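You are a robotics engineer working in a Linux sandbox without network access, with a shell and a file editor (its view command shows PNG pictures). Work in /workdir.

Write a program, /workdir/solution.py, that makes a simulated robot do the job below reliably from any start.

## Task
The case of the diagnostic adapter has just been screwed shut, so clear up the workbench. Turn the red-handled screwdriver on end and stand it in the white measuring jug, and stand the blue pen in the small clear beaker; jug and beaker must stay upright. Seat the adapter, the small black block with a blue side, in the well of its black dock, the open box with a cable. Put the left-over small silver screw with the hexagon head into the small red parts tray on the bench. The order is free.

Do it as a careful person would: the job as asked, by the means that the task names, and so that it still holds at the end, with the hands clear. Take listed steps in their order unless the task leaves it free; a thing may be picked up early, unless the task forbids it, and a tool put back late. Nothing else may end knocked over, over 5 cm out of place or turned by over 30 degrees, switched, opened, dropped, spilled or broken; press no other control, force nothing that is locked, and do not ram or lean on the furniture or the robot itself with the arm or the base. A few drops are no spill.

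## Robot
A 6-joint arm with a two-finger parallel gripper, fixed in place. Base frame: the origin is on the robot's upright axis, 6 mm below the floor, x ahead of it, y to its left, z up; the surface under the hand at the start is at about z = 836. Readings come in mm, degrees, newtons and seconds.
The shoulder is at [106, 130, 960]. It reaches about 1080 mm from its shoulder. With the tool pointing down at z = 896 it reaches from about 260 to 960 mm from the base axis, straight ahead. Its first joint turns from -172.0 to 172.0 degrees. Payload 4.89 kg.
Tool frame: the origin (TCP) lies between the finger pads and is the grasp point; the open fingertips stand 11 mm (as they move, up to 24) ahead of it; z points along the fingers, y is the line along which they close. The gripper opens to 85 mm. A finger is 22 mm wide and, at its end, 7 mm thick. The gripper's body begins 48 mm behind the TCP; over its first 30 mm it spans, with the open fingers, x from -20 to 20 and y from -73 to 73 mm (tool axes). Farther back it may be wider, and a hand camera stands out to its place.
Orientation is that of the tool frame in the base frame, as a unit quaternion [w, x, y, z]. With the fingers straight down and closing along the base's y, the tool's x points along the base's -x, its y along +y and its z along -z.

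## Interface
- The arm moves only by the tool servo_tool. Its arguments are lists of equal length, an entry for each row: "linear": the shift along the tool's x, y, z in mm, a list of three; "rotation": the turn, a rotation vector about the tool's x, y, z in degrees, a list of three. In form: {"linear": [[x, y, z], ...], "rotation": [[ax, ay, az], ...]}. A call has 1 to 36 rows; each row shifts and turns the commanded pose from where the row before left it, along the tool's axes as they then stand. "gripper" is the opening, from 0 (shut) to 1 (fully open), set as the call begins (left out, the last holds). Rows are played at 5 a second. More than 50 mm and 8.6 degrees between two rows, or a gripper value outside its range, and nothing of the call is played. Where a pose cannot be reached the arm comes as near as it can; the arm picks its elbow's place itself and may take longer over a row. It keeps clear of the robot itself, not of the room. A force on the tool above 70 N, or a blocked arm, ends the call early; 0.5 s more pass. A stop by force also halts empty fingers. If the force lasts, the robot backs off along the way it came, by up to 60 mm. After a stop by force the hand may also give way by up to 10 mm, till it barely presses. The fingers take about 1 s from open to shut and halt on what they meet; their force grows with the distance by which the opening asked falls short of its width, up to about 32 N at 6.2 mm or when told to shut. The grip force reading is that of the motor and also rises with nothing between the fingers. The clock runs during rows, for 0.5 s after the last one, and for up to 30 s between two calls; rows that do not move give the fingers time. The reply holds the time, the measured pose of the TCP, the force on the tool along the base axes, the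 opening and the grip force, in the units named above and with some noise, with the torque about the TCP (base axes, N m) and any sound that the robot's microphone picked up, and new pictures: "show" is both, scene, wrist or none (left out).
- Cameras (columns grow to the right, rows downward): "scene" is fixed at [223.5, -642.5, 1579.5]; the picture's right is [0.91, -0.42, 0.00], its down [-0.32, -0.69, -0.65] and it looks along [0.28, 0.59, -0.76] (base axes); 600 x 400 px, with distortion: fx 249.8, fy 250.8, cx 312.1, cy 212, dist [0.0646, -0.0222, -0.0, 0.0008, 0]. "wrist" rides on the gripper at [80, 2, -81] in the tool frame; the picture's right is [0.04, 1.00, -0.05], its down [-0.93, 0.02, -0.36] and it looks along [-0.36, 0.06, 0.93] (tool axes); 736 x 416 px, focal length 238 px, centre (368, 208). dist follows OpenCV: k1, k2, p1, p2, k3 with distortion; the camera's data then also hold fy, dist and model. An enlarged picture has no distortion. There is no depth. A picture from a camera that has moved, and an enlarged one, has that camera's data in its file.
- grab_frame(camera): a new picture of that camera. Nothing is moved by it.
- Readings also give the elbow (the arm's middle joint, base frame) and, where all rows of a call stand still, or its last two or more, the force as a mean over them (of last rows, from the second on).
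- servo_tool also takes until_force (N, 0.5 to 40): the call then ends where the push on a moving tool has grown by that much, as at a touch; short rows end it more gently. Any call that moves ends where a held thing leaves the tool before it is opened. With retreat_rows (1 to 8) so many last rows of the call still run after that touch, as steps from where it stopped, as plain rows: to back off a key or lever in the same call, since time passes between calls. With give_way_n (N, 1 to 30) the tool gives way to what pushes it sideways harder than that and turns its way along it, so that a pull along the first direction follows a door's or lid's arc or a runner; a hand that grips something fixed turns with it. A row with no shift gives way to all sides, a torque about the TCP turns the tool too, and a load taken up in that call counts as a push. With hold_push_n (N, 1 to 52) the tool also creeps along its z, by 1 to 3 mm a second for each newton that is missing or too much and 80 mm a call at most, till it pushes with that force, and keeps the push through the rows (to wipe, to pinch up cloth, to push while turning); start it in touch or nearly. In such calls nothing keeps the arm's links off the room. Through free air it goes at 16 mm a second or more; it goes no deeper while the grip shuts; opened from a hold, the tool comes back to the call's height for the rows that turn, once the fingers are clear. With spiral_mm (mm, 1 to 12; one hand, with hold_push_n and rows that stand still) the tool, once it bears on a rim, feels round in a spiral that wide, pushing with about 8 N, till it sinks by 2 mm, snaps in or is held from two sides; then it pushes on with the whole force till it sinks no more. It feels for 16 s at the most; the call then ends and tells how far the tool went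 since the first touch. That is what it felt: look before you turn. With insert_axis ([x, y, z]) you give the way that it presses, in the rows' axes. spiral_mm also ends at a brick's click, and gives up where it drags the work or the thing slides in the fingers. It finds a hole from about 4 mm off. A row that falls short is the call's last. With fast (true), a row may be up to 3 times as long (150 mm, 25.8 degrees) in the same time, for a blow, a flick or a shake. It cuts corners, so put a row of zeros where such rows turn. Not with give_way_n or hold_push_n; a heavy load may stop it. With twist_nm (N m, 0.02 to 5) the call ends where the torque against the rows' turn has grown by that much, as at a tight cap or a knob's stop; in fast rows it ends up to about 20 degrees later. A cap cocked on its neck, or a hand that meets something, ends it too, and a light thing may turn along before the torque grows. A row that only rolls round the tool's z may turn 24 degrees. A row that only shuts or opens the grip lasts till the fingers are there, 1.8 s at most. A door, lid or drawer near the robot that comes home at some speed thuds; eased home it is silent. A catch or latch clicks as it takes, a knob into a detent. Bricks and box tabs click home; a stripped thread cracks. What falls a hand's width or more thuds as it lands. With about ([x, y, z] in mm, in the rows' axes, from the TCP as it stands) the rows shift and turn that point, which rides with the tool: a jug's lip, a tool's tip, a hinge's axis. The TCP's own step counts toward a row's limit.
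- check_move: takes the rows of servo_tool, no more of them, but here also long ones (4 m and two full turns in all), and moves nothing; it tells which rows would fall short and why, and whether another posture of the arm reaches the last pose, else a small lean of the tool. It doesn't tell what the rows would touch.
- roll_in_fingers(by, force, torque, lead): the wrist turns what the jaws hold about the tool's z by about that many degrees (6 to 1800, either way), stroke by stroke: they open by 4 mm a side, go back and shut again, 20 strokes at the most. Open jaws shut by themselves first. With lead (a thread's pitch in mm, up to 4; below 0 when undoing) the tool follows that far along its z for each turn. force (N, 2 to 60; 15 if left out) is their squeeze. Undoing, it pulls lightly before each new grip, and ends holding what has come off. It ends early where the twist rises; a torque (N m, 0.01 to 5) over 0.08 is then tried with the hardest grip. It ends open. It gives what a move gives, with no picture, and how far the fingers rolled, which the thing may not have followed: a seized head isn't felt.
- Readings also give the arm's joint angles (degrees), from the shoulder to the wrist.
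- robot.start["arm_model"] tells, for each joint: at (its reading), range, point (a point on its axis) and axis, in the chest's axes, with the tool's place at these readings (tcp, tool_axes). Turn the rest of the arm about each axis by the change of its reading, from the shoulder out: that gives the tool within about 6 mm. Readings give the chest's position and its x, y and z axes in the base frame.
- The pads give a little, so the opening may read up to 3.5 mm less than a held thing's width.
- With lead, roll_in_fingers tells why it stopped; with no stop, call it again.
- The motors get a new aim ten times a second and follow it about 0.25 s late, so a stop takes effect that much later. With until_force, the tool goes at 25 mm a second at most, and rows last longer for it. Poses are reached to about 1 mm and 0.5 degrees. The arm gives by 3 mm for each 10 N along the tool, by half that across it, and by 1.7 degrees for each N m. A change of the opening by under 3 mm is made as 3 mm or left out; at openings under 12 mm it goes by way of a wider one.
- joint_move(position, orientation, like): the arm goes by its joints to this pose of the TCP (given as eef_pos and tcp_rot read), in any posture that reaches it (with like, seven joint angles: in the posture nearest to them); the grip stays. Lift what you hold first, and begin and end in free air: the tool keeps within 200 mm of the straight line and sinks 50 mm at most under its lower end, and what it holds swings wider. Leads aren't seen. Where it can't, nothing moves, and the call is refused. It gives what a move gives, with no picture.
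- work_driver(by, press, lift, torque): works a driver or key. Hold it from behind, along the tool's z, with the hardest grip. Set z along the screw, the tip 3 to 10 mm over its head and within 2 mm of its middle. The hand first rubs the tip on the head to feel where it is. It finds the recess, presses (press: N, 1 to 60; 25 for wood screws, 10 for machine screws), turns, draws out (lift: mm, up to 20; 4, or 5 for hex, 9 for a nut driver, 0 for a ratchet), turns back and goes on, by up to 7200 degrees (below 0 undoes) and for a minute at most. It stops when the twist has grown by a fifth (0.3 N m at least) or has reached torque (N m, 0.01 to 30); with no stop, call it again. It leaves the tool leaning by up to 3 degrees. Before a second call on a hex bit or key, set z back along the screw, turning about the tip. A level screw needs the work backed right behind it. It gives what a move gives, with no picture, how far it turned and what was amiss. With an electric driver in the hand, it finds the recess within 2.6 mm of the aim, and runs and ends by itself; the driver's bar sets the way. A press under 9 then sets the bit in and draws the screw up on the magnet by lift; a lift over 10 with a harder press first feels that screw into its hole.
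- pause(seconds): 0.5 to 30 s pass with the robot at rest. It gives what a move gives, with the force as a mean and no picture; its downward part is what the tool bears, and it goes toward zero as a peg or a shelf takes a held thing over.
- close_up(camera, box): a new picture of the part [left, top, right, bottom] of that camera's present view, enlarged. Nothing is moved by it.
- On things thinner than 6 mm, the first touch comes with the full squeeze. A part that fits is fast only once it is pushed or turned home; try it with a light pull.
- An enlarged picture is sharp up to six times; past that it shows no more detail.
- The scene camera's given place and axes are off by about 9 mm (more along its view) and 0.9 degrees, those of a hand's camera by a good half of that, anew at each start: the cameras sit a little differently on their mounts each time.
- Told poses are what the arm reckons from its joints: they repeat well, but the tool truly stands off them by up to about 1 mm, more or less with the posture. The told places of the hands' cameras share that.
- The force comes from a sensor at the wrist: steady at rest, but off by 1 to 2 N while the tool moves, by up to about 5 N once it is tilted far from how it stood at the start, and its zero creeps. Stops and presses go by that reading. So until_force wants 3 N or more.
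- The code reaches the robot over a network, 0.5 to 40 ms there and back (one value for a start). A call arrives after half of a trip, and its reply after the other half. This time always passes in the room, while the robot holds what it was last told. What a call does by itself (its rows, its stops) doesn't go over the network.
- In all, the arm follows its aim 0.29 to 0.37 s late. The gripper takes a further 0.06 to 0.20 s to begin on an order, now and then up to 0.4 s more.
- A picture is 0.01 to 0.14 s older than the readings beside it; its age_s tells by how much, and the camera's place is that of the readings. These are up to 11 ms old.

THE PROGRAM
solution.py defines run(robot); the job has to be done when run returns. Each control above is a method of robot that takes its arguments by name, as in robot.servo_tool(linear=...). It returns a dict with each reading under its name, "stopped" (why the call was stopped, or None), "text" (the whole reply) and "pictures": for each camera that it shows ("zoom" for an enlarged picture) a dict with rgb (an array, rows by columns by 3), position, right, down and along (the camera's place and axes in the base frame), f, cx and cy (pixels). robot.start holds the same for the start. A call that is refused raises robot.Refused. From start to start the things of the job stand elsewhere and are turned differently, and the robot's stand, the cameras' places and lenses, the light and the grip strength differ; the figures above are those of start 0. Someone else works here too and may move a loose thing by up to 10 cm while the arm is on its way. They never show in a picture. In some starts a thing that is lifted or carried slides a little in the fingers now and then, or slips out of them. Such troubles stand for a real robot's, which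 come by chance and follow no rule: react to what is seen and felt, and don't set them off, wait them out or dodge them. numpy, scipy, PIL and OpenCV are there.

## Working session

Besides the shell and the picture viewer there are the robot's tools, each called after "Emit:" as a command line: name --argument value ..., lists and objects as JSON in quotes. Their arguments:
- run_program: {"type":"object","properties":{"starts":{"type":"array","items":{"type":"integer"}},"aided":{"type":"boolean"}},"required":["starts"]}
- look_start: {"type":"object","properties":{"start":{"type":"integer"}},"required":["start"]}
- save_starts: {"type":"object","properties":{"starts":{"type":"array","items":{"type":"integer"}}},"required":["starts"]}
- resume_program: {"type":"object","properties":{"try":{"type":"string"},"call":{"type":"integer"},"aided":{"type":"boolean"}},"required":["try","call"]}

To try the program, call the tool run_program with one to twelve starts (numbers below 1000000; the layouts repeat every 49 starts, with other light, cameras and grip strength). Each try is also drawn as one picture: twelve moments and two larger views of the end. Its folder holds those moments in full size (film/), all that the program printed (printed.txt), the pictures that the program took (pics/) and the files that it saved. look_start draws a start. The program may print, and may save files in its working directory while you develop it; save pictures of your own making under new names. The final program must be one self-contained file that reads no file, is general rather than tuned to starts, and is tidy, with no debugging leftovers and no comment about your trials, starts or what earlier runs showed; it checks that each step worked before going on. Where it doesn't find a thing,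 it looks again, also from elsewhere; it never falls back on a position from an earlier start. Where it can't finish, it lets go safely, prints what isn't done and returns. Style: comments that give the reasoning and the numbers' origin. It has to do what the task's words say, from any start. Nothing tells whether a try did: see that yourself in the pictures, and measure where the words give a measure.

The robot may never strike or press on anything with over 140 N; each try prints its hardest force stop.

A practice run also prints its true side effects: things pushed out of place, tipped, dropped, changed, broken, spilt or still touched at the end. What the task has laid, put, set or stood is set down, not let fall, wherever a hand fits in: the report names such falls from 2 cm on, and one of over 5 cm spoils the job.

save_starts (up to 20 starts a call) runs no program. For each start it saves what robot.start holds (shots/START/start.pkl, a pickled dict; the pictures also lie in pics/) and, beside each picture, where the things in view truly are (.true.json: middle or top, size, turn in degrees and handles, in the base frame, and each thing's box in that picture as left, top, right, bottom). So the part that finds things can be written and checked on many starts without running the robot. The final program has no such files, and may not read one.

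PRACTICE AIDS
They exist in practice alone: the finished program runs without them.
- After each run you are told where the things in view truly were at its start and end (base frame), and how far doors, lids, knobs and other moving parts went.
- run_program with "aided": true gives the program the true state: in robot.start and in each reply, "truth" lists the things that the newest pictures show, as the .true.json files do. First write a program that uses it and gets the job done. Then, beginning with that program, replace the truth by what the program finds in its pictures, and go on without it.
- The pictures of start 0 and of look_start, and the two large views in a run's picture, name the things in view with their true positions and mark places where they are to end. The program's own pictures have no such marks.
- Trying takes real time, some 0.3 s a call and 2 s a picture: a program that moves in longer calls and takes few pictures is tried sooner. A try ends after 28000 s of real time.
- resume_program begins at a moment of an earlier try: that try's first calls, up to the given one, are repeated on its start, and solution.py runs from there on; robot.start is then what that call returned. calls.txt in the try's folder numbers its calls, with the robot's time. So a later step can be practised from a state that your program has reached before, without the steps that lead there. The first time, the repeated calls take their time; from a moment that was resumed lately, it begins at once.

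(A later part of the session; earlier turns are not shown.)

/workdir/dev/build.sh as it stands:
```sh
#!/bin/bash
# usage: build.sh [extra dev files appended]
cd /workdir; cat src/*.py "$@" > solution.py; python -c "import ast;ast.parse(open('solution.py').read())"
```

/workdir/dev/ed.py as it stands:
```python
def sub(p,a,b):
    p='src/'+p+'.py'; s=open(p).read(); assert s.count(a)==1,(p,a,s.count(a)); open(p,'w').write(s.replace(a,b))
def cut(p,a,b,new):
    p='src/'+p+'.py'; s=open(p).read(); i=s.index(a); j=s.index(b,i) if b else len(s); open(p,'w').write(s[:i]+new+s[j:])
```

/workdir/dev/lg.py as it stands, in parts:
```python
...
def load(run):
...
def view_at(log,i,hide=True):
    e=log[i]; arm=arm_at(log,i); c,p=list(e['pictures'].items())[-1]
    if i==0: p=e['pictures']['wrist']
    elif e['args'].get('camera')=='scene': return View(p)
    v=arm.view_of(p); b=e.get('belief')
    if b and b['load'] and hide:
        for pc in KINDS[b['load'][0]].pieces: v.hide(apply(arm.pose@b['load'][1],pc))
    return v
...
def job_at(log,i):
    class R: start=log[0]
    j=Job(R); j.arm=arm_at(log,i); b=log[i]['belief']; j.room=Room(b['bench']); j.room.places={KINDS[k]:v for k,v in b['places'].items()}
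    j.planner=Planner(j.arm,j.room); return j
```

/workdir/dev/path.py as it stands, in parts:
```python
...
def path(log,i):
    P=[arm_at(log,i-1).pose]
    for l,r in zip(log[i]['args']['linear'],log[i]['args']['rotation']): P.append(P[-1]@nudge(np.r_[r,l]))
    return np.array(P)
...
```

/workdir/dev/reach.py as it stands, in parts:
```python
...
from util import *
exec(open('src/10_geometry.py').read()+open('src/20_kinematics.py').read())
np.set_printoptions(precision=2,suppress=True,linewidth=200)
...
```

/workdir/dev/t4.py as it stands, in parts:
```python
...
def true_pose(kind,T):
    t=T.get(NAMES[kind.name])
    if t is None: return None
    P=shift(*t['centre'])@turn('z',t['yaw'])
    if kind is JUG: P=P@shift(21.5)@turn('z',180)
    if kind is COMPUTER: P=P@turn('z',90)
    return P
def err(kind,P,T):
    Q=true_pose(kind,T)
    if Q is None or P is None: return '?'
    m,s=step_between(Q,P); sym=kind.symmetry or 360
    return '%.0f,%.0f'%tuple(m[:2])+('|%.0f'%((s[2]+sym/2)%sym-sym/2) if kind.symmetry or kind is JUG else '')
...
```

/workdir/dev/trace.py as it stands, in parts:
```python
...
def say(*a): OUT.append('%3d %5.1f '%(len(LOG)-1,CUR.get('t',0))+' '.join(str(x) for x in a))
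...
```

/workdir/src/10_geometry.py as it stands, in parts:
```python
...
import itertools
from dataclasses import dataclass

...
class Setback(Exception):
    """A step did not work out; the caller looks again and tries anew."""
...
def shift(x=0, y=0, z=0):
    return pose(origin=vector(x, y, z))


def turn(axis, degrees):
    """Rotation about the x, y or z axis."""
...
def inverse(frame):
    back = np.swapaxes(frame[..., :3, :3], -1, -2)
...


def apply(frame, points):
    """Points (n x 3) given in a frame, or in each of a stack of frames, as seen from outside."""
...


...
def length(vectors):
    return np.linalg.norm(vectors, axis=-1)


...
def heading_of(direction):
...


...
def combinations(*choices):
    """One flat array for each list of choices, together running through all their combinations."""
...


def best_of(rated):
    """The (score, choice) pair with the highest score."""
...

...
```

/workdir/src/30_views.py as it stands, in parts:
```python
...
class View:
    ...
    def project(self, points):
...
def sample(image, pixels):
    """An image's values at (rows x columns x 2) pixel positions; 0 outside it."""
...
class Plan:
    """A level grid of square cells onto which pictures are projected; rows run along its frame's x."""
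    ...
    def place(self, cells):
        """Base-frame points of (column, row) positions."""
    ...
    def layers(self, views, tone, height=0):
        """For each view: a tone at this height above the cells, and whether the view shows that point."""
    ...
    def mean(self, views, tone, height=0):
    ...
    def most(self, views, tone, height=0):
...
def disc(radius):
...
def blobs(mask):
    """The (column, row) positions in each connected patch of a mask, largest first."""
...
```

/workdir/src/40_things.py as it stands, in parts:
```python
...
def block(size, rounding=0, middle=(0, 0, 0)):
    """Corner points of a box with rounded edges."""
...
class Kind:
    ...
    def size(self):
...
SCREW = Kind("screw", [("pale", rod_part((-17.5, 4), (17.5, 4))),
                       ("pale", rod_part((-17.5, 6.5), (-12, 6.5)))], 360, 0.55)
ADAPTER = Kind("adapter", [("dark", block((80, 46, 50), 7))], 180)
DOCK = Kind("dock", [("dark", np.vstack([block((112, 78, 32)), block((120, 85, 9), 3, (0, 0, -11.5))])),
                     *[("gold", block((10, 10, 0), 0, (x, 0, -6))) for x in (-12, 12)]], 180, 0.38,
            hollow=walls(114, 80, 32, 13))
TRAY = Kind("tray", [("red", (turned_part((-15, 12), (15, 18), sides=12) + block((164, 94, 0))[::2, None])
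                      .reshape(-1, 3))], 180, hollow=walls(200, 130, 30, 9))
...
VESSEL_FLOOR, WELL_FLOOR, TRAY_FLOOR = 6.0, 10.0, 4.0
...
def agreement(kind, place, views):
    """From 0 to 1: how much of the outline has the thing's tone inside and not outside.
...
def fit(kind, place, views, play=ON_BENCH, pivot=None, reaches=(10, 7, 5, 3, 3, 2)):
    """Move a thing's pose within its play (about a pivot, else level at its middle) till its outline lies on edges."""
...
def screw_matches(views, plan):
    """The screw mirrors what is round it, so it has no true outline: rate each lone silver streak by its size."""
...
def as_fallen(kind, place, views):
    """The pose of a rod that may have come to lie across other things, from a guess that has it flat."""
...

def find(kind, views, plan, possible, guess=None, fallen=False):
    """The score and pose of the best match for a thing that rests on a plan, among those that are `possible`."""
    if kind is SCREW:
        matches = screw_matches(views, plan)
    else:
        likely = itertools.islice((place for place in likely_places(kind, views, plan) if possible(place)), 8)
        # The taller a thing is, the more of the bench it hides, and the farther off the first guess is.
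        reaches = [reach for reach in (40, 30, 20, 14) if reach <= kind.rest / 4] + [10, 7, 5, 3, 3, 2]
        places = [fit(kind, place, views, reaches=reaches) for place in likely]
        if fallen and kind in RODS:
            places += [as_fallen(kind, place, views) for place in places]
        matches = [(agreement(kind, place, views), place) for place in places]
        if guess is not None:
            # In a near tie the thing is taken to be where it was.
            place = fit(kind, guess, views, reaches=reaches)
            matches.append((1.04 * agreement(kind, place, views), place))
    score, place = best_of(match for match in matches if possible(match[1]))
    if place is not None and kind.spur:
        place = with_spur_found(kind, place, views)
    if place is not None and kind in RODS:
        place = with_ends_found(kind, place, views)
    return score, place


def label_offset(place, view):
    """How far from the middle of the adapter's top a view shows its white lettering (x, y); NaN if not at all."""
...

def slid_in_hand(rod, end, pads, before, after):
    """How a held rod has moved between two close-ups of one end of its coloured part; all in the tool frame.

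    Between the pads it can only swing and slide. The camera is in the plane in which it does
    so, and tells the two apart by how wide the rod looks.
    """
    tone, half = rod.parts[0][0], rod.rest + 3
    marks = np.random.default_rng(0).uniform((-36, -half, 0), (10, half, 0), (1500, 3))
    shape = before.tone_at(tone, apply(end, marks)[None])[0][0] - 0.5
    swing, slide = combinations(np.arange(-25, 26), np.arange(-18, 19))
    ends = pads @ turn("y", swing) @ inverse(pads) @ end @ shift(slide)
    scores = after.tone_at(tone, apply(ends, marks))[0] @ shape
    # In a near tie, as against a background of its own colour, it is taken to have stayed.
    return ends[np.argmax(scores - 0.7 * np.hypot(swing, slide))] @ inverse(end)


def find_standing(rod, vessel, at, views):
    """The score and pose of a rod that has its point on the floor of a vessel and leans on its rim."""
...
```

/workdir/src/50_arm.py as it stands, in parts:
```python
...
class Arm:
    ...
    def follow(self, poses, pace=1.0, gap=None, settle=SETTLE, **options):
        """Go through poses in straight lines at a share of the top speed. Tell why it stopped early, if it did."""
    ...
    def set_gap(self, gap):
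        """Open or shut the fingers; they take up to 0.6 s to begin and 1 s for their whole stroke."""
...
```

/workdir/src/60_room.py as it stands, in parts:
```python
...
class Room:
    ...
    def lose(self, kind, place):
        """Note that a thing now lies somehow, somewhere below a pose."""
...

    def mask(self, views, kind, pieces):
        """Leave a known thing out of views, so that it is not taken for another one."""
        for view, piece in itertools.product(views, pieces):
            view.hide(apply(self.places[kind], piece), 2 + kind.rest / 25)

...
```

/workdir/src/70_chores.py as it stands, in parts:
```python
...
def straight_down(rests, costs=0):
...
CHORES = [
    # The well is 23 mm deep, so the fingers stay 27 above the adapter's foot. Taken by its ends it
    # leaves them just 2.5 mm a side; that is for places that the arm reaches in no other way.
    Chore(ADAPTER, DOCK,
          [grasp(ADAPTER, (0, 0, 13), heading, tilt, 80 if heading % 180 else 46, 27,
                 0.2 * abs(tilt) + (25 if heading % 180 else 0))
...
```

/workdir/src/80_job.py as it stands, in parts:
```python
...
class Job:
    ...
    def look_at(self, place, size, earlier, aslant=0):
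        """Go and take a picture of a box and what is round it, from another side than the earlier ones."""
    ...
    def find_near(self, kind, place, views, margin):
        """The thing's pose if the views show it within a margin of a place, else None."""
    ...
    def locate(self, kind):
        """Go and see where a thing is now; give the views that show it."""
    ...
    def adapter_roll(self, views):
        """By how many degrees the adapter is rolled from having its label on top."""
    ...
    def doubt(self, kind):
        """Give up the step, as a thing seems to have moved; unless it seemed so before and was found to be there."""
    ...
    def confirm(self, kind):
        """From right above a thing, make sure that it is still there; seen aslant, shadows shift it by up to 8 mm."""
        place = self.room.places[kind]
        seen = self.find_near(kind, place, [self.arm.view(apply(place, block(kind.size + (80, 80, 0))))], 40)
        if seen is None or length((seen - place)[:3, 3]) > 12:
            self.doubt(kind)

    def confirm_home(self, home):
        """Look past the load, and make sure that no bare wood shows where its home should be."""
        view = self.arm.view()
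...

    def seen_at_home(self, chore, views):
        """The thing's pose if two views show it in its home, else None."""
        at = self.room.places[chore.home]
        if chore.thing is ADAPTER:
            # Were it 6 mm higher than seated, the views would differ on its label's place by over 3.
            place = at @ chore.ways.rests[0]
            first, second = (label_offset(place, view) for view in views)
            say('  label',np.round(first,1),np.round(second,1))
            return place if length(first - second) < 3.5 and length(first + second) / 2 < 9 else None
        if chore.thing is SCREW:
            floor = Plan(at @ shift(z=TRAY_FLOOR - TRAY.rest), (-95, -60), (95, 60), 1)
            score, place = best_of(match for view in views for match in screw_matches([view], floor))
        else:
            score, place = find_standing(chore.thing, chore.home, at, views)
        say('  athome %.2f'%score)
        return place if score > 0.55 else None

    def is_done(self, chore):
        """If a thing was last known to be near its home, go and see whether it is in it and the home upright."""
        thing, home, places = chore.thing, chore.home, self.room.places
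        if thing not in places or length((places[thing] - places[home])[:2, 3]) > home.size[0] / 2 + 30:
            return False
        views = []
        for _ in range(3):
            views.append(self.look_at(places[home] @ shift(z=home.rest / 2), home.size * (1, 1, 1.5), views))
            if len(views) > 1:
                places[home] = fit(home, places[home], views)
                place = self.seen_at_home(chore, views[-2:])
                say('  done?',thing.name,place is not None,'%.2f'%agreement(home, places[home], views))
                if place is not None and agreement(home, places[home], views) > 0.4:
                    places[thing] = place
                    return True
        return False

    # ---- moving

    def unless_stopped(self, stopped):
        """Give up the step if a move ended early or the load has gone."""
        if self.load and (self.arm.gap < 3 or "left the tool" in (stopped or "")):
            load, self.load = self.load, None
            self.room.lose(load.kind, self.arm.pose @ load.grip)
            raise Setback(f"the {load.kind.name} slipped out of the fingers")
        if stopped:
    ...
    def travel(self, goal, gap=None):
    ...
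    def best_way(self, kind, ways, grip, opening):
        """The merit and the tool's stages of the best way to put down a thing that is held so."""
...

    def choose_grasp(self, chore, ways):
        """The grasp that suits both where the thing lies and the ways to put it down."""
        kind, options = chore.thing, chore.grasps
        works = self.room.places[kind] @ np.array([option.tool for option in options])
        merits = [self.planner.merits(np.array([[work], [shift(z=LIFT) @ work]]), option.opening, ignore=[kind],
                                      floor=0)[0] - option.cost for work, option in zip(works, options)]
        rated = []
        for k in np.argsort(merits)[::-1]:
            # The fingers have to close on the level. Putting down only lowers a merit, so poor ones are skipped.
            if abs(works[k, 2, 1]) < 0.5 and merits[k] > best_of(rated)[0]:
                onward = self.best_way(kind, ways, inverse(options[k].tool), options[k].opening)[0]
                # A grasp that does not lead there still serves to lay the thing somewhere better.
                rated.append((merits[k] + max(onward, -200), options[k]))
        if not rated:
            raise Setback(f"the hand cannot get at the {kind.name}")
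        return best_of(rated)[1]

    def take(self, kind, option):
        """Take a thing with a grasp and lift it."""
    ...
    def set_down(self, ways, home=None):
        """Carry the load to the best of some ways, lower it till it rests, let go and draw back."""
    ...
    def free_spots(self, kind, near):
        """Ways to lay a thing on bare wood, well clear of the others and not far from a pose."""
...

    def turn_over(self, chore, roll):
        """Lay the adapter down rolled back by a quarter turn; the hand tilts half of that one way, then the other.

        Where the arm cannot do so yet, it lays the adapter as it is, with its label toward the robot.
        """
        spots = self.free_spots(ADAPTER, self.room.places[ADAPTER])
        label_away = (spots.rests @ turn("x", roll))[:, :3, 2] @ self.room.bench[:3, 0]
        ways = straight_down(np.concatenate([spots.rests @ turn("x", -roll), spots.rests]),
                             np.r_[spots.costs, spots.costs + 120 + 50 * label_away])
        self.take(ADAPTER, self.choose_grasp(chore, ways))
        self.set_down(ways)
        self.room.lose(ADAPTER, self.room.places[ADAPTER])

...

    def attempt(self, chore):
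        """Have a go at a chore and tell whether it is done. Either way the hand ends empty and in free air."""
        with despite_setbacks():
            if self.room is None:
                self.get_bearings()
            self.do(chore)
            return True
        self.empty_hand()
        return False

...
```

View /tmp/b.png

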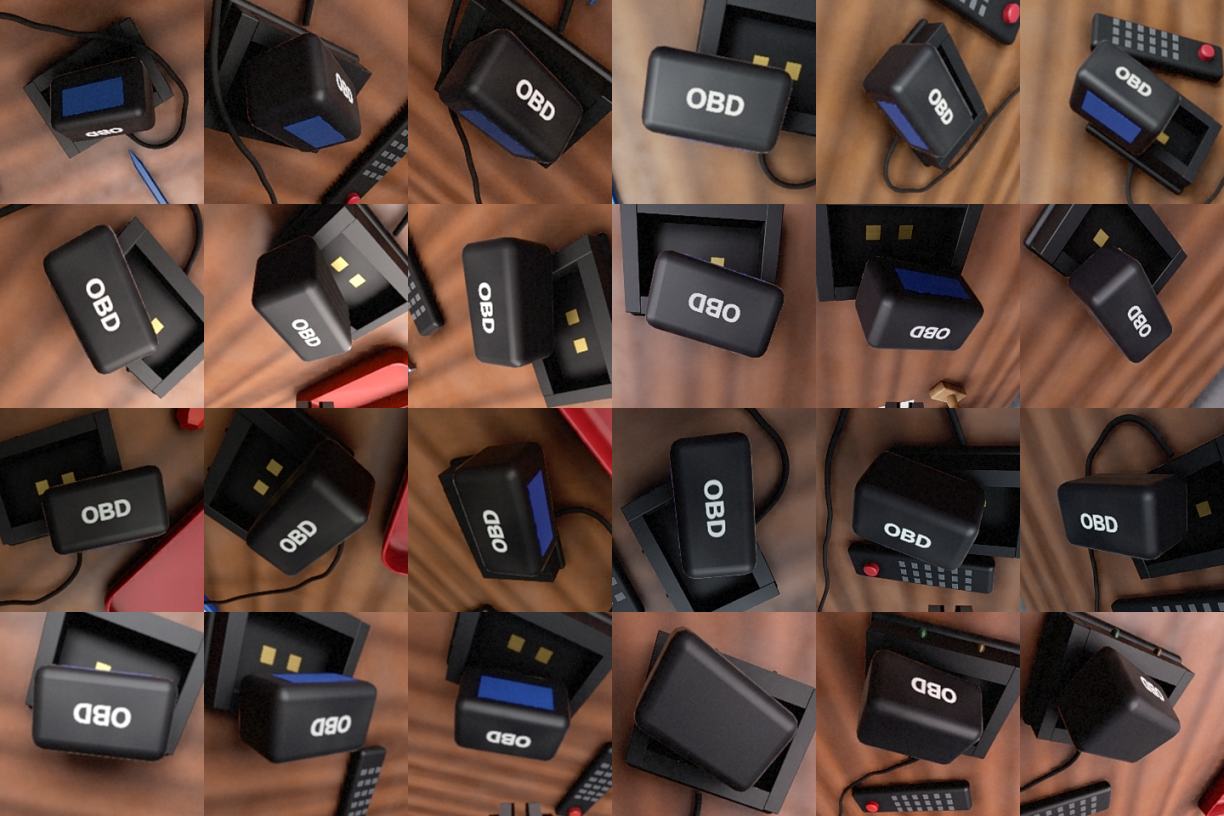

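```bash
cd /workdir && grep -h -B4 "seems to" runs/022_start1[47]/trace.txt | cut -c1-130; python - <<'E'
import sys; sys.path.insert(0,'dev')
from ed import *
sub('40_things','''def slid_in_hand(''','''def find_on_dock(dock, views):
    """The adapter's pose if it has fallen onto its dock, else None. Black on black, it shows no outline there."""
    plan = Plan(dock @ shift(z=DOCK.rest + ADAPTER.size[2]), (-80, -65), (80, 65), 0.5)
    # If it stands on the rim, the thin bright strokes of its 31 x 11 mm label meet at this height.
    strokes = np.min([cv2.morphologyEx(sample(view.lightness, view.project(plan.points)), cv2.MORPH_TOPHAT, disc(7))
                      for view in views], 0) * plan.layers(views, "pale")[0].min(0)
    for patch in blobs(cv2.morphologyEx((strokes > 0.3).astype(np.uint8), cv2.MORPH_CLOSE, disc(6))):
        points = plan.place(patch)
        _, spreads, axes = np.linalg.svd(points - points.mean(0), full_matrices=False)
        if length(spreads[:2] * np.sqrt(12 / len(points)) - (31, 11)) < 6:
            return shift(*points.mean(0) - (0, 0, ADAPTER.rest)) @ turn("z", heading_of(axes[0]))
    # Whatever else hides the gold contacts is wedged in the well, and so within 15 mm of its middle.
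    floor = Plan(dock @ shift(z=WELL_FLOOR - DOCK.rest), (-17, -5), (17, 5), 1)
    return dock @ shift(z=DOCK.rest + 6) if floor.most(views, "gold").mean() < 0.1 else None


def slid_in_hand(''')
E
dev/build.sh dev/trace.py; cat > dev/perch.py <<'E'
import sys; sys.path.insert(0,'dev')
from lg import *
import os
G=[]
for r in sorted(glob.glob('runs/01[0-8]*')+glob.glob('runs/022*')):
    if not os.path.exists(r+'/log.pkl'): continue
    log=load(r); I=[i for i,e in enumerate(log) if e['pictures'] and e['stage']=='cocked']
    i0=next(i for i,e in enumerate(log) if e['pictures'] and e['stage']=='locate dock'); D=log[i0+1]['belief']['places']['dock']
    floor = Plan(D @ shift(z=WELL_FLOOR - DOCK.rest), (-17, -5), (17, 5), 1); G.append(floor.most([view_at(log,i0)],'gold').mean())
    for a,b in itertools.combinations(I,2):
        V=[view_at(log,a),view_at(log,b)]; P=find_on_dock(D,V); Q=true_pose(ADAPTER,log[b]['T'])
        print(r[-2:],err(ADAPTER,P,log[b]['T']),'dz %.0f'%(P-Q)[2,3] if P is not None else None,'gold %.2f'%floor.most(V,'gold').mean(),end=' ; ')
    if I: print()
print(np.sort(G)[:10].round(2))
E
python dev/perch.py
```

```text
 26  47.8    MOVED diagnostic adapter [786.0, -227.0, 860.0] -> [826.0, -280.0, 860.0] 38.0 0
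 27  50.2    MOVED diagnostic adapter [826.0, -280.0, 860.0] -> [831.0, -286.0, 860.0] 38.0 0
 28  51.7   feel [-0.2  0.2  0.3] F [-0.1, -0.9, 0.2]
 30  52.8   find adapter 0.85 (-1.0,0.2|-0)
 30  52.8   SETBACK the adapter seems to have been moved
--
 26  47.6    MOVED diagnostic adapter [884.0, -313.0, 850.0] -> [823.0, -330.0, 850.0] 119.0 0
 27  50.2    MOVED diagnostic adapter [823.0, -330.0, 850.0] -> [800.0, -336.0, 850.0] 119.0 0
 28  51.9   feel [-0.6  0.3 -0.4] F [0.8, 0.5, 0.0]
 30  53.0   find adapter 0.92 (-0.2,-3.0|1)
 30  53.0   SETBACK the adapter seems to have been movedTraceback (most recent call last):
  File "/workdir/dev/perch.py", line 8, in <module>
    i0=next(i for i,e in enumerate(log) if e['pictures'] and e['stage']=='locate dock'); D=log[i0+1]['belief']['places']['dock']
StopIteration
```

```bash
cd /workdir && sed -i "s|runs/01\[0-8\]\*|runs/01[0136-8]*|" dev/perch.py && python dev/perch.py
```

```text
Traceback (most recent call last):
  File "/workdir/dev/perch.py", line 8, in <module>
    i0=next(i for i,e in enumerate(log) if e['pictures'] and e['stage']=='locate dock'); D=log[i0+1]['belief']['places']['dock']
StopIteration
```

```bash
cd /workdir && sed -i "s|runs/01\[0136-8\]\*|runs/01[6-9]*|" dev/perch.py && python dev/perch.py
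```

```text
10 2,-9|19 dz -13 gold 0.00 ; 10 2,-9|19 dz -13 gold 0.00 ; 10 2,-9|19 dz -13 gold 0.00 ; 
11 -0,0|0 dz 1 gold 0.46 ; 11 -0,0|-0 dz 1 gold 0.49 ; 11 -1,0|1 dz 1 gold 0.26 ; 
14 -0,1|1 dz 0 gold 0.53 ; 14 -0,1|0 dz 0 gold 0.58 ; 14 -0,1|1 dz 0 gold 0.65 ; 
17 0,1|-0 dz 1 gold 0.26 ; 17 -0,0|-0 dz 1 gold 0.45 ; 17 -0,1|-1 dz 1 gold 0.31 ; 
18 0,-1|-0 dz 0 gold 0.53 ; 18 -0,-1|0 dz 0 gold 0.49 ; 18 -1,-1|0 dz 0 gold 0.52 ; 
t2 -0,-1|0 dz -1 gold 0.00 ; t2 -1,-1|-1 dz -1 gold 0.14 ; t2 -0,-2|1 dz -1 gold 0.14 ; 
t4 0,0|-0 dz 1 gold 0.65 ; t4 0,0|0 dz 1 gold 0.49 ; t4 0,0|-0 dz 1 gold 0.65 ; 
t7 -9,2|13 dz -15 gold 0.00 ; t7 -9,2|13 dz -15 gold 0.00 ; t7 -9,2|13 dz -15 gold 0.00 ; 
[0.52 0.54 0.54 0.54 0.56 0.57 0.58 0.59 0.59 0.6 ]
```

```bash
cd /workdir && python - <<'E'
import sys; sys.path.insert(0,'dev')
from ed import *
sub('40_things','''    # Whatever else hides the gold contacts is wedged in the well, and so within 15 mm of its middle.
''','''    # The contacts make up 0.6 of this patch. If they are hidden, it is wedged in the well, near its middle.
''')
sub('40_things','"gold").mean() < 0.1','"gold").mean() < 0.3')
sub('80_job','''    def choose_grasp(self, chore, ways):
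        """The grasp that suits both where the thing lies and the ways to put it down."""
        kind, options = chore.thing, chore.grasps
''','''    def choose_grasp(self, kind, options, ways):
        """The grasp that suits both where the thing lies and the ways to put it down."""
''')
sub('80_job','''        place = self.room.places[kind]
        seen = self.find_near(kind, place, [self.arm.view(apply(place, block(kind.size + (80, 80, 0))))], 40)
        if seen is None or length((seen - place)[:3, 3]) > 12:
            self.doubt(kind)
''','''        place = self.room.places[kind]
        # One view does not do for a thing that lies on another one.
        if place[2, 3] < self.room.height + kind.rest + 5:
            seen = self.find_near(kind, place, [self.arm.view(apply(place, block(kind.size + (80, 80, 0))))], 40)
            if seen is None or length((seen - place)[:3, 3]) > 12:
                self.doubt(kind)
''')
cut('80_job','    def is_done','    # ---- moving','''    def is_done(self, chore):
        """Go and see whether a thing is in its home, and the home upright."""
        thing, home, places = chore.thing, chore.home, self.room.places
        views = []
        for _ in range(3):
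            views.append(self.look_at(places[home] @ shift(z=home.rest / 2), home.size * (1, 1, 1.5), views))
            if len(views) > 1:
                at = fit(home, places[home], views)
                place = seen_at_home(chore, at, views[-2:])
                say('  done?',thing.name,place is not None,'%.2f'%agreement(home, at, views))
                if place is not None and agreement(home, at, views) > 0.4:
                    places[thing], places[home] = place, at
                    self.room.fallen.discard(thing)
                    return True
        return False

''')
s=open('src/80_job.py').read(); a=s.index('    def seen_at_home'); b=s.index('    def is_done')
open('src/80_job.py','w').write(s[:a]+s[b:])
open('src/70_chores.py','a').write('''def seen_at_home(chore, at, views):
    """A thing's pose if two views show it in its home, which is `at` a pose; else None."""
    if chore.thing is ADAPTER:
        # Were it 6 mm higher than seated, the views would differ on its label's place by over 3.
        place = at @ chore.ways.rests[0]
        first, second = (label_offset(place, view) for view in views)
        say('  label',np.round(first,1),np.round(second,1))
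        return place if length(first - second) < 3.5 and length(first + second) / 2 < 9 else None
    if chore.thing is SCREW:
        floor = Plan(at @ shift(z=TRAY_FLOOR - TRAY.rest), (-95, -60), (95, 60), 1)
        score, place = best_of(match for view in views for match in screw_matches([view], floor))
    else:
        score, place = find_standing(chore.thing, chore.home, at, views)
    say('  athome %.2f'%score)
    return place if score > 0.55 else None


''')
cut('80_job','    def turn_over','    def attempt','''    def lay_adapter_anew(self, grasps, ways):
        self.take(ADAPTER, self.choose_grasp(ADAPTER, grasps, ways))
        self.set_down(ways)
        self.room.lose(ADAPTER, self.room.places[ADAPTER])

    def clear_dock(self, chore):
        """If the adapter has fallen onto its dock, lay it on the bench, where it settles on a face."""
        dock, views = self.room.places[DOCK], []
        for _ in range(2):
            views.append(self.look_at(dock @ shift(z=ADAPTER.rest), DOCK.size + (0, 0, ADAPTER.size[2]), views))
        place = find_on_dock(dock, views)
        if place is not None:
            self.room.places[ADAPTER] = place
            # Cocked on an edge it is up to 60 mm across.
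            self.lay_adapter_anew([replace(option, width=max(option.width, 60)) for option in chore.grasps],
                                  self.free_spots(ADAPTER, place))

    def turn_over(self, chore, roll):
        """Lay the adapter down rolled back by a quarter turn; the hand tilts half of that one way, then the other.

        Where the arm cannot do so yet, it lays the adapter as it is, with its label toward the robot.
        """
        spots = self.free_spots(ADAPTER, self.room.places[ADAPTER])
        label_away = (spots.rests @ turn("x", roll))[:, :3, 2] @ self.room.bench[:3, 0]
        rests = np.concatenate([spots.rests @ turn("x", -roll), spots.rests])
        costs = np.concatenate([spots.costs, spots.costs + 120 + 50 * label_away])
        self.lay_adapter_anew(chore.grasps, straight_down(rests, costs))

    def do(self, chore):
        """One go at a chore; it ends in a Setback unless the thing is seen to be at home."""
        thing, home, room = chore.thing, chore.home, self.room
        if room.has_fallen_near(thing, home):
            if self.is_done(chore):
                return
            if home is DOCK:
                self.clear_dock(chore)
        self.locate(home)
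        views = self.locate(thing)
        if thing is ADAPTER and (roll := self.adapter_roll(views)):
            self.turn_over(chore, roll)
            raise Setback("the adapter had to be turned over first")
        ways = chore.ways.at(room.places[home])
        self.take(thing, self.choose_grasp(thing, chore.grasps, ways))
        self.set_down(ways, home)
        # Till it is seen there, it may have come to rest anyhow.
        room.fallen.add(thing)
        if not self.is_done(chore):
            raise Setback(f"the {thing.name} is not seen in the {home.name}")

''')
sub('60_room','''    def mask(self, views''','''    def has_fallen_near(self, kind, other):
        """Whether a thing may have fallen into another one: it fell within 80 mm of it, or nobody knows where."""
        return kind in self.fallen and other in self.places and (
            kind not in self.places or length((self.places[kind] - self.places[other])[:2, 3]) < other.size[0] / 2 + 80)

    def mask(self, views''')
sub('10_geometry','import dataclass','import dataclass, replace')
E
tail -5 src/70_chores.py | head -3; grep -h "done? adapter" runs/01[6-9]*/trace.txt runs/02*/trace.txt | grep True | awk '{print $NF}' | sort -n | head -8 | xargs; for k in screw pen screwdriver; do grep -h "done? $k " runs/01[6-9]*/trace.txt | grep True | awk '{print $NF}' | sort -n | head -5 | xargs; done; grep -h athome runs/01[6-9]*/trace.txt | awk '{print $NF}' | sort -n | head -20 | xargs
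```

```text
        score, place = find_standing(chore.thing, chore.home, at, views)
    say('  athome %.2f'%score)
    return place if score > 0.55 else None
0.59 0.67 0.67 0.68 0.68 0.68 0.69 0.69
0.85 0.86 0.89 0.89 0.89
0.87 0.87 0.90 0.91 0.91
0.58 0.68 0.68 0.71 0.71
-inf -inf 0.97 0.97 0.98 0.98 0.99 1.00 1.00 1.00 1.00 1.00 1.00 1.00 1.00 1.00 1.00 1.00 1.00 1.00
```

```bash
cd /workdir && cat > /tmp/stage2.py <<'E'
# dev only: let the adapter go over the dock's rim once, to exercise the recovery path
_do0=Job.do; ONCE=[]
def _do(j,c):
    if not ONCE:
        places=j.room.places; rng=np.random.default_rng(int(abs(j.room.bench[0,3])*100))
        j.locate(DOCK); j.locate(ADAPTER); off=rng.uniform(-1,1,2)*(45,35); x=places[DOCK][0,3]
        if abs(x-668)<9: off=(5,-50)
        if abs(x-799)<9: off=(-68,3)
        if abs(x-969)<9: off=(22,0)
        ways=c.ways.at(places[DOCK]@shift(*off)@turn('z',rng.uniform(-25,25)*(abs(x-969)>9)))
        j.take(ADAPTER,j.choose_grasp(ADAPTER,c.grasps,ways))
        j.travel(j.best_way(DOCK,ways,j.load.grip,60)[1][0]); j.load=None; j.arm.set_gap(85); j.arm.follow([shift(z=40)@j.arm.pose])
        j.room.lose(ADAPTER,j.arm.pose); ONCE.append(1); j.arm.view(); t=TR['diagnostic adapter']
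        say('DROP',apply(inverse(places[DOCK]),[t['centre']])[0].round(),t['tilt'])
    _do0(j,c)
Job.do=_do
del CHORES[1:]
E
dev/build.sh dev/trace.py /tmp/stage2.py
```

```text
(no output)
```

Emit:
run_program --starts '[2,4,7,10,11,18]' --aided true

```text
start 2: the program ran to its end; ended at 155 s after 93 calls; force stops 0; side effects: none; picture: runs/023_start2/film.png
truly, at the start (base frame, mm): screwdriver middle [516.0, -204.0, 845.0], turned 51.0 degrees; measuring jug middle [268.0, -434.0, 895.0], turned -27.0 degrees; pen middle [567.0, -247.0, 837.0], turned 51.0 degrees; beaker middle [660.0, -860.0, 870.0], turned 129.0 degrees; diagnostic adapter middle [697.0, -139.0, 858.0], turned -42.0 degrees; adapter dock well top [923.0, -156.0, 842.0], turned 135.0 degrees; adapter dock middle [923.0, -156.0, 849.0], turned 135.0 degrees; eight millimetre bolt middle [321.0, -269.0, 839.0], turned 126.0 degrees; parts tray middle [787.0, -19.0, 848.0], turned 57.0 degrees; computer power key middle [311.0, -709.0, 992.0], slid to -0.0 (shut 0.0, open 4.0); sanitiser pump middle [724.0, -583.0, 1017.0], slid to -0.0 (shut 0.0, open 13.0)
truly, at the end (base frame, mm): screwdriver middle [516.0, -204.0, 845.0], turned 51.0 degrees; measuring jug middle [268.0, -434.0, 895.0], turned -27.0 degrees; pen middle [567.0, -247.0, 837.0], turned 51.0 degrees; beaker middle [660.0, -860.0, 870.0], turned 129.0 degrees; diagnostic adapter middle [923.0, -156.0, 868.0], turned -45.0 degrees; adapter dock well top [923.0, -156.0, 842.0], turned 136.0 degrees; adapter dock middle [923.0, -156.0, 849.0], turned 136.0 degrees; eight millimetre bolt middle [321.0, -269.0, 839.0], turned 126.0 degrees; parts tray middle [787.0, -19.0, 848.0],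 turned 57.0 degrees; computer power key middle [311.0, -709.0, 992.0], slid to -0.0 (shut 0.0, open 4.0); sanitiser pump middle [724.0, -583.0, 1017.0], slid to -0.0 (shut 0.0, open 13.0)
truly, parts that move: computer power key slides from 0 (shut) to 4 (open) mm: -0 at the start, -0 to -0 on the way, -0 at the end; sanitiser pump slides from 0 (shut) to 13 (open) mm: -0 at the start, -0 to -0 on the way, -0 at the end; remote power key slides from 0 (shut) to 4 (open) mm: -0 at the start, -0 to -0 on the way, -0 at the end
Setback: the adapter seems to have been moved.
All four things are seen to be in their places.

start 4: the program ran to its end; ended at 552 s after 297 calls; force stops 0; side effects: none; picture: runs/023_start4/film.png
truly, at the start (base frame, mm): screwdriver middle [602.0, -110.0, 834.0], turned -78.0 degrees; measuring jug middle [324.0, -287.0, 885.0], turned 63.0 degrees; pen middle [517.0, -239.0, 827.0], turned 64.0 degrees; beaker middle [606.0, -641.0, 860.0], turned 42.0 degrees; diagnostic adapter middle [874.0, -312.0, 847.0], turned 46.0 degrees; adapter dock well top [799.0, -24.0, 831.0], turned 36.0 degrees; adapter dock middle [799.0, -24.0, 838.0], turned 36.0 degrees; eight millimetre bolt middle [430.0, -120.0, 828.0], turned 163.0 degrees; parts tray middle [735.0, 150.0, 837.0], turned -130.0 degrees
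truly, at the end (base frame, mm): screwdriver middle [602.0, -110.0, 834.0], turned -78.0 degrees; measuring jug middle [324.0, -287.0, 885.0], turned 63.0 degrees; pen middle [517.0, -239.0, 827.0], turned 64.0 degrees; beaker middle [606.0, -641.0, 860.0], turned 42.0 degrees; diagnostic adapter middle [646.0, -148.0, 862.0], turned -25.0 degrees; adapter dock well top [799.0, -24.0, 831.0], turned 36.0 degrees; adapter dock middle [799.0, -24.0, 838.0], turned 36.0 degrees; eight millimetre bolt middle [430.0, -120.0, 828.0], turned 163.0 degrees; parts tray middle [735.0, 150.0, 837.0], turned -130.0 degrees
truly, parts that move: computer power key slides from 0 (shut) to 4 (open) mm: -0 at the start, -0 to -0 on the way, -0 at the end; sanitiser pump slides from 0 (shut) to 13 (open) mm: -0 at the start, -0 to -0 on the way, -0 at the end; remote power key slides from 0 (shut) to 4 (open) mm: -0 at the start, -0 to -0 on the way, -0 at the end
Setback: the adapter seems to have been moved.
Setback: the adapter seems to have been moved.
Setback: the fingers missed the adapter.
Setback: the adapter seems to have been moved.
Setback: the adapter seems to have been moved.
Setback: the fingers missed the adapter.
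Setback: the adapter seems to have been moved.
Setback: the adapter seems to have been moved.
Setback: the fingers missed the adapter.
Setback: the adapter seems to have been moved.
Setback: the adapter seems to have been moved.
Setback: the fingers missed the adapter.
Setback: the adapter seems to have been moved.
Setback: the fingers missed the adapter.
Setback: the adapter seems to have been moved.
Not done: the adapter is not in the dock.

start 7: the program ran to its end; ended at 178 s after 93 calls; force stops 0; side effects: none; picture: runs/023_start7/film.png
truly, at the start (base frame, mm): screwdriver middle [353.0, 174.0, 851.0], turned 104.0 degrees; measuring jug middle [384.0, -262.0, 902.0], turned 82.0 degrees; pen middle [516.0, 157.0, 844.0], turned 48.0 degrees; beaker middle [882.0, -444.0, 877.0], turned -159.0 degrees; diagnostic adapter middle [748.0, 151.0, 864.0], turned -124.0 degrees; adapter dock well top [630.0, 292.0, 849.0], turned -26.0 degrees; adapter dock middle [630.0, 292.0, 855.0], turned -26.0 degrees; eight millimetre bolt middle [328.0, -52.0, 845.0], turned 53.0 degrees; parts tray middle [364.0, 457.0, 854.0], turned 78.0 degrees
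truly, at the end (base frame, mm): screwdriver middle [353.0, 174.0, 851.0], turned 104.0 degrees; measuring jug middle [384.0, -262.0, 902.0], turned 82.0 degrees; pen middle [516.0, 157.0, 844.0], turned 48.0 degrees; beaker middle [882.0, -444.0, 877.0], turned -159.0 degrees; diagnostic adapter middle [631.0, 293.0, 874.0], turned -27.0 degrees; adapter dock middle [630.0, 292.0, 855.0], turned -26.0 degrees; eight millimetre bolt middle [328.0, -52.0, 845.0], turned 53.0 degrees; parts tray middle [364.0, 457.0, 854.0], turned 78.0 degrees
truly, parts that move: computer power key slides from 0 (shut) to 4 (open) mm: -0 at the start, -0 to -0 on the way, -0 at the end; sanitiser pump slides from 0 (shut) to 13 (open) mm: -0 at the start, -0 to -0 on the way, -0 at the end; remote power key slides from 0 (shut) to 4 (open) mm: -0 at the start, -0 to -0 on the way, -0 at the end; workbench left drawer slides from 0 (shut) to 440 (open) mm: 0 at the start, 0 to 0 on the way, 0 at the end; workbench drawer lock turns from 0 (shut) to 90 (open) degrees: 90 at the start, 90 to 90 on the way, 90 at the end
Setback: the adapter seems to have been moved.
All four things are seen to be in their places.

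start 10: the program ran to its end; ended at 225 s after 115 calls; force stops 0; side effects: none; picture: runs/023_start10/film.png
truly, at the start (base frame, mm): screwdriver middle [602.0, -38.0, 839.0], turned 119.0 degrees; measuring jug middle [325.0, -382.0, 890.0], turned 21.0 degrees; pen middle [807.0, -65.0, 832.0], turned -34.0 degrees; beaker middle [640.0, -704.0, 865.0], turned -154.0 degrees; diagnostic adapter middle [739.0, -268.0, 852.0], turned -26.0 degrees; adapter dock well top [916.0, -148.0, 837.0], turned 54.0 degrees; adapter dock middle [916.0, -148.0, 843.0], turned 54.0 degrees; eight millimetre bolt middle [701.0, -181.0, 834.0], turned 38.0 degrees; parts tray middle [838.0, 155.0, 842.0], turned 42.0 degrees
truly, at the end (base frame, mm): screwdriver middle [602.0, -38.0, 839.0], turned 119.0 degrees; measuring jug middle [325.0, -382.0, 890.0], turned 21.0 degrees; pen middle [807.0, -65.0, 832.0], turned -34.0 degrees; beaker middle [640.0, -704.0, 865.0], turned -154.0 degrees; diagnostic adapter middle [915.0, -149.0, 862.0], turned -125.0 degrees; adapter dock well top [916.0, -148.0, 837.0], turned 54.0 degrees; adapter dock middle [916.0, -148.0, 843.0], turned 54.0 degrees; eight millimetre bolt middle [701.0, -181.0, 834.0], turned 38.0 degrees; parts tray middle [838.0, 155.0, 842.0], turned 42.0 degrees
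truly, parts that move: computer power key slides from 0 (shut) to 4 (open) mm: -0 at the start, -0 to -0 on the way, -0 at the end; sanitiser pump slides from 0 (shut) to 13 (open) mm: -0 at the start, -0 to -0 on the way, -0 at the end; remote power key slides from 0 (shut) to 4 (open) mm: -0 at the start, -0 to -0 on the way, -0 at the end; workbench right drawer slides from 0 (shut) to 440 (open) mm: 0 at the start, 0 to 0 on the way, 0 at the end; workbench drawer lock turns from 0 (shut) to 90 (open) degrees: 90 at the start, 90 to 90 on the way, 90 at the end; workbench left drawer slides from 0 (shut) to 440 (open) mm: 0 at the start, 0 to 0 on the way, 0 at the end; workbench right door turns from 0 (shut) to 105 (open) degrees: 0 at the start, 0 to 0 on the way, 0 at the end
Setback: the adapter seems to have been moved.
Setback: the adapter had to be turned over first.
All four things are seen to be in their places.

start 11: the program ran to its end; ended at 158 s after 85 calls; force stops 0; side effects: none; picture: runs/023_start11/film.png
truly, at the start (base frame, mm): screwdriver middle [636.0, -39.0, 847.0], turned 129.0 degrees; measuring jug middle [305.0, -400.0, 898.0], turned -81.0 degrees; pen middle [810.0, -23.0, 840.0], turned 46.0 degrees; beaker middle [693.0, -648.0, 873.0], turned 76.0 degrees; diagnostic adapter middle [854.0, -303.0, 860.0], turned 26.0 degrees; adapter dock well top [969.0, -81.0, 845.0], turned 111.0 degrees; adapter dock middle [969.0, -81.0, 851.0], turned 111.0 degrees; eight millimetre bolt middle [584.0, -132.0, 842.0], turned -90.0 degrees; parts tray middle [801.0, 177.0, 850.0], turned -114.0 degrees
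truly, at the end (base frame, mm): screwdriver middle [636.0, -39.0, 847.0], turned 129.0 degrees; measuring jug middle [305.0, -400.0, 898.0], turned -81.0 degrees; pen middle [810.0, -23.0, 840.0], turned 46.0 degrees; beaker middle [693.0, -648.0, 873.0], turned 76.0 degrees; diagnostic adapter middle [969.0, -81.0, 870.0], turned -70.0 degrees; adapter dock well top [968.0, -81.0, 845.0], turned 111.0 degrees; adapter dock middle [968.0, -81.0, 851.0], turned 111.0 degrees; eight millimetre bolt middle [584.0, -132.0, 842.0], turned -90.0 degrees; parts tray middle [801.0, 177.0, 850.0], turned -114.0 degrees
truly, parts that move: computer power key slides from 0 (shut) to 4 (open) mm: -0 at the start, -0 to -0 on the way, -0 at the end; sanitiser pump slides from 0 (shut) to 13 (open) mm: -0 at the start, -0 to -0 on the way, -0 at the end; remote power key slides from 0 (shut) to 4 (open) mm: -0 at the start, -0 to -0 on the way, -0 at the end; workbench right drawer slides from 0 (shut) to 440 (open) mm: 0 at the start, 0 to 0 on the way, 0 at the end; workbench left drawer slides from 0 (shut) to 440 (open) mm: 0 at the start, 0 to 0 on the way, 0 at the end; workbench drawer lock turns from 0 (shut) to 90 (open) degrees: 90 at the start, 90 to 90 on the way, 90 at the end
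All four things are seen to be in their places.

start 18: the program ran to its end; ended at 177 s after 98 calls; force stops 0; side effects: none; picture: runs/023_start18/film.png
truly, at the start (base frame, mm): screwdriver middle [538.0, -167.0, 843.0], turned -101.0 degrees; measuring jug middle [259.0, -448.0, 894.0], turned 54.0 degrees; pen middle [634.0, -254.0, 836.0], turned -172.0 degrees; beaker middle [491.0, -744.0, 869.0], turned -65.0 degrees; diagnostic adapter middle [412.0, -303.0, 856.0], turned 131.0 degrees; adapter dock well top [668.0, -21.0, 841.0], turned 17.0 degrees; adapter dock middle [668.0, -21.0, 847.0], turned 17.0 degrees; eight millimetre bolt middle [406.0, -103.0, 838.0], turned -105.0 degrees; parts tray middle [513.0, 58.0, 846.0], turned -133.0 degrees; sanitiser pump middle [610.0, -565.0, 1016.0], slid to -0.0 (shut 0.0, open 13.0)
truly, at the end (base frame, mm): screwdriver middle [538.0, -167.0, 843.0], turned -101.0 degrees; measuring jug middle [259.0, -448.0, 894.0], turned 54.0 degrees; pen middle [634.0, -254.0, 836.0], turned -172.0 degrees; beaker middle [491.0, -744.0, 869.0], turned -65.0 degrees; diagnostic adapter middle [668.0, -23.0, 866.0], turned 17.0 degrees; adapter dock well top [668.0, -21.0, 841.0], turned 17.0 degrees; adapter dock middle [668.0, -21.0, 847.0], turned 17.0 degrees; eight millimetre bolt middle [406.0, -103.0, 838.0], turned -105.0 degrees; parts tray middle [513.0, 58.0, 846.0], turned -133.0 degrees; sanitiser pump middle [610.0, -565.0, 1016.0], slid to -0.0 (shut 0.0, open 13.0)
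truly, parts that move: sanitiser pump slides from 0 (shut) to 13 (open) mm: -0 at the start, -0 to -0 on the way, -0 at the end; computer power key slides from 0 (shut) to 4 (open) mm: -0 at the start, -0 to -0 on the way, -0 at the end; remote power key slides from 0 (shut) to 4 (open) mm: -0 at the start, -0 to -0 on the way, -0 at the end; workbench left drawer slides from 0 (shut) to 440 (open) mm: 0 at the start, 0 to 0 on the way, 0 at the end; workbench right drawer slides from 0 (shut) to 440 (open) mm: 0 at the start, 0 to 0 on the way, 0 at the end; workbench drawer lock turns from 0 (shut) to 90 (open) degrees: 90 at the start, 90 to 90 on the way, 90 at the end
Setback: the adapter had to be turned over first.
All four things are seen to be in their places.
```

```bash
cd /workdir && for r in runs/023*; do echo == $r; sed -n '/DROP/,$p' $r/trace.txt | grep -E 'DROP|SETBACK|gap 0|LAY|SEARCH|STOP|MOVED.*dock' | cut -c1-100; done
```

```text
== runs/023_start10
 44  79.5 DROP [ 2.  1. 26.] 56
 60 106.5   gap 0 -> 63.4
 61 108.2 SET_DOWN ADAPTER LAY
 82 153.1   gap 0 -> 80.5
 83 154.8 SET_DOWN ADAPTER LAY
102 193.6   gap 0 -> 45.9
== runs/023_start11
 36  71.7 DROP [ 8.  1. 30.] 19
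 52  98.2   gap 0 -> 46.4
 53 100.0 SET_DOWN ADAPTER LAY
 72 132.9   gap 0 -> 46.0
== runs/023_start18
 36  66.0 DROP [  9. -90.   6.] 90
 64 114.8   gap 0 -> 80.8
 65 116.5 SET_DOWN ADAPTER LAY
 85 154.7   gap 0 -> 46.0
== runs/023_start2
 44  74.7 DROP [-1.  5. 35.] 29
 60  99.5   gap 0 -> 46.0
 61 101.1 SET_DOWN ADAPTER LAY
 80 132.1   gap 0 -> 46.0
== runs/023_start4
 36  63.5 DROP [-132.  -31.   24.] 90
 58  96.1   SETBACK the adapter seems to have been moved
 70 122.6   SETBACK the adapter seems to have been moved
 98 167.2   gap 0 -> 56.0
 99 169.2   SETBACK the fingers missed the adapter
122 205.4   SETBACK the adapter seems to have been moved
144 243.8   SETBACK the adapter seems to have been moved
162 278.2   gap 0 -> 53.2
163 280.4   SETBACK the fingers missed the adapter
176 305.9   SETBACK the adapter seems to have been moved
188 332.9   SETBACK the adapter seems to have been moved
206 367.3   gap 0 -> 54.4
207 369.9   SETBACK the fingers missed the adapter
220 398.4   SETBACK the adapter seems to have been moved
232 423.3   SETBACK the adapter seems to have been moved
250 458.5   gap 0 -> 52.0
251 460.7   SETBACK the fingers missed the adapter
264 486.9   SETBACK the adapter seems to have been moved
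282 520.2   gap 0 -> 53.6
283 522.4   SETBACK the fingers missed the adapter
296 549.1   SETBACK the adapter seems to have been moved
== runs/023_start7
 36  72.8 DROP [-22. -27.  40.] 0
 52 102.5   gap 0 -> 45.9
 53 104.2 SET_DOWN ADAPTER LAY
 66 129.6   SETBACK the adapter seems to have been moved
 80 152.2   gap 0 -> 45.9
```

```bash
cd /workdir && grep -B5 "seems to" runs/023_start7/trace.txt | cut -c1-120; python - <<'E'
import sys; sys.path.insert(0,'dev')
from ed import *
sub('40_things','''            places += [as_fallen(kind, place, views) for place in places]
''','''            places += [as_fallen(kind, place, views) for place in places]
        if fallen and kind is ADAPTER:
            places += [as_upended(kind, place @ turn("z", heading), views) for place in places for heading in (0, 45)]
''')
sub('40_things','''def find(kind''','''def as_upended(kind, place, views):
    """The pose of a block that may have tumbled onto its end, from a guess that has it flat."""
    upended = place @ shift(z=kind.size[0] / 2 - kind.rest) @ turn("y", 90)
    return fit(kind, upended, views, reaches=(20, 14, 10, 7, 5, 3, 3, 2))


def find(kind''')
cut('80_job','    def turn_over','        self.lay_adapter_anew(chore.grasps, straight','''    def turn_upright(self, chore, views):
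        """Unless the adapter has its label on top, give it a quarter turn and begin anew.

        The hand tilts half of that one way to take it, and the other way to lay it down. Where
        the arm cannot do so yet, it lays the adapter as it is, with its label toward the robot.
        """
        place = self.room.places[ADAPTER]
        if abs(place[2, 0]) > 0.5:
            # On its end, it may be tipped toward any of its four sides.
            self.lay_adapter_anew([replace(option, tool=turn("x", side) @ option.tool) for option in chore.grasps
                                   for side in (0, 90, 180, 270)], self.free_spots(ADAPTER, place))
            raise Setback("the adapter stood on its end")
        roll = self.adapter_roll(views)
        if roll:
            spots = self.free_spots(ADAPTER, place)
            label_away = (spots.rests @ turn("x", roll))[:, :3, 2] @ self.room.bench[:3, 0]
            rests = np.concatenate([spots.rests @ turn("x", -roll), spots.rests])
            costs = np.concatenate([spots.costs, spots.costs + 120 + 50 * label_away])
    ''')
sub('80_job','''straight_down(rests, costs))
''','''straight_down(rests, costs))
            raise Setback("the adapter lay on its side")
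''')
cut('80_job','        if thing is ADAPTER and (roll','        ways = chore.ways.at','''        if thing is ADAPTER:
            self.turn_upright(chore, views)
''')
E
dev/build.sh dev/trace.py /tmp/stage2.py; cat > dev/onend.py <<'E'
import sys; sys.path.insert(0,'dev')
from lg import *
import os,t2
u0=t2.as_upended
for r in sorted(glob.glob('runs/019*')+glob.glob('runs/02[013]*')):
    log=load(r); I=[i for i,e in enumerate(log) if e['pictures'] and e['stage']=='locate adapter']; o=[]
    for a,b in zip(I,I[1:]):
        if b-a>3 or a-2 in I: continue
        j=job_at(log,b); j.room.fallen.add(ADAPTER); V=[view_at(log,a),view_at(log,b)]; U=[]
        g=j.room.places[ADAPTER]; j.room.lose(ADAPTER,g); g=j.room.places[ADAPTER]
        def u(k,p,v): q=u0(k,p,v); U.append(agreement(k,q,v)); return q
        t2.as_upended=u; j.find_near(ADAPTER,g,V[:1],200); P=j.find_near(ADAPTER,g,V,200); t=log[b]['T']['diagnostic adapter']
        o.append('%s%.2f/%.2f:%.0f'%('E' if t['foot_top_z'][1]-t['foot_top_z'][0]>70 else '',max(U),agreement(ADAPTER,P,V),length(P[:3,3]-t['centre'])))
    print(r[5:],*o[:8])
E
python dev/onend.py
```

```text
 64 125.3   grasp w 46 x 0 tilt 0 0.6s
 64 125.3 TAKE ADAPTER
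 64 125.3   route 1 [ 26  16 101 118  90 -33] room 35 0.0s
 65 129.6    MOVED diagnostic adapter [506.0, 371.0, 864.0] -> [476.0, 321.0, 864.0] 61.0 0
 66 129.6   find adapter 0.92 (-0.1,-0.5|0)
 66 129.6   SETBACK the adapter seems to have been moved
019_start37 0.63/0.98:2 0.53/0.98:2 0.68/0.98:1 0.61/0.96:1 0.61/0.97:2 0.55/0.86:1
019_start39 0.56/0.92:1 0.51/0.90:1
020_start20 0.60/1.00:1 0.60/0.93:3 0.56/0.93:3 0.57/0.88:3 0.56/0.98:2
020_start33 0.61/0.96:1 0.62/0.89:3 0.61/0.89:3 0.56/0.95:3 0.62/0.91:3 0.55/0.96:2
020_start39 0.56/0.92:1 0.51/0.83:3 0.60/0.95:0
021_start29 0.47/0.96:1 0.66/0.95:2 0.59/0.94:1 0.59/0.92:1
021_start33 0.60/0.96:1 0.60/0.89:4 0.64/0.93:2
023_start10 0.49/0.98:1 0.51/0.94:1 0.67/0.86:3 0.60/0.94:2
023_start11 0.61/0.98:1 0.66/0.89:1
023_start18 0.56/0.95:2 0.67/0.81:3 0.61/0.92:3
023_start2 0.67/0.93:1 0.54/0.86:1 0.66/0.90:1
023_start4 0.51/0.92:1 E0.79/0.79:2 E0.94/0.94:2 E0.92/0.92:2 E0.92/0.92:1 E0.87/0.87:2 E0.92/0.92:2 E0.94/0.94:1
023_start7 0.72/0.99:2 0.65/0.91:3 0.60/0.84:3
```

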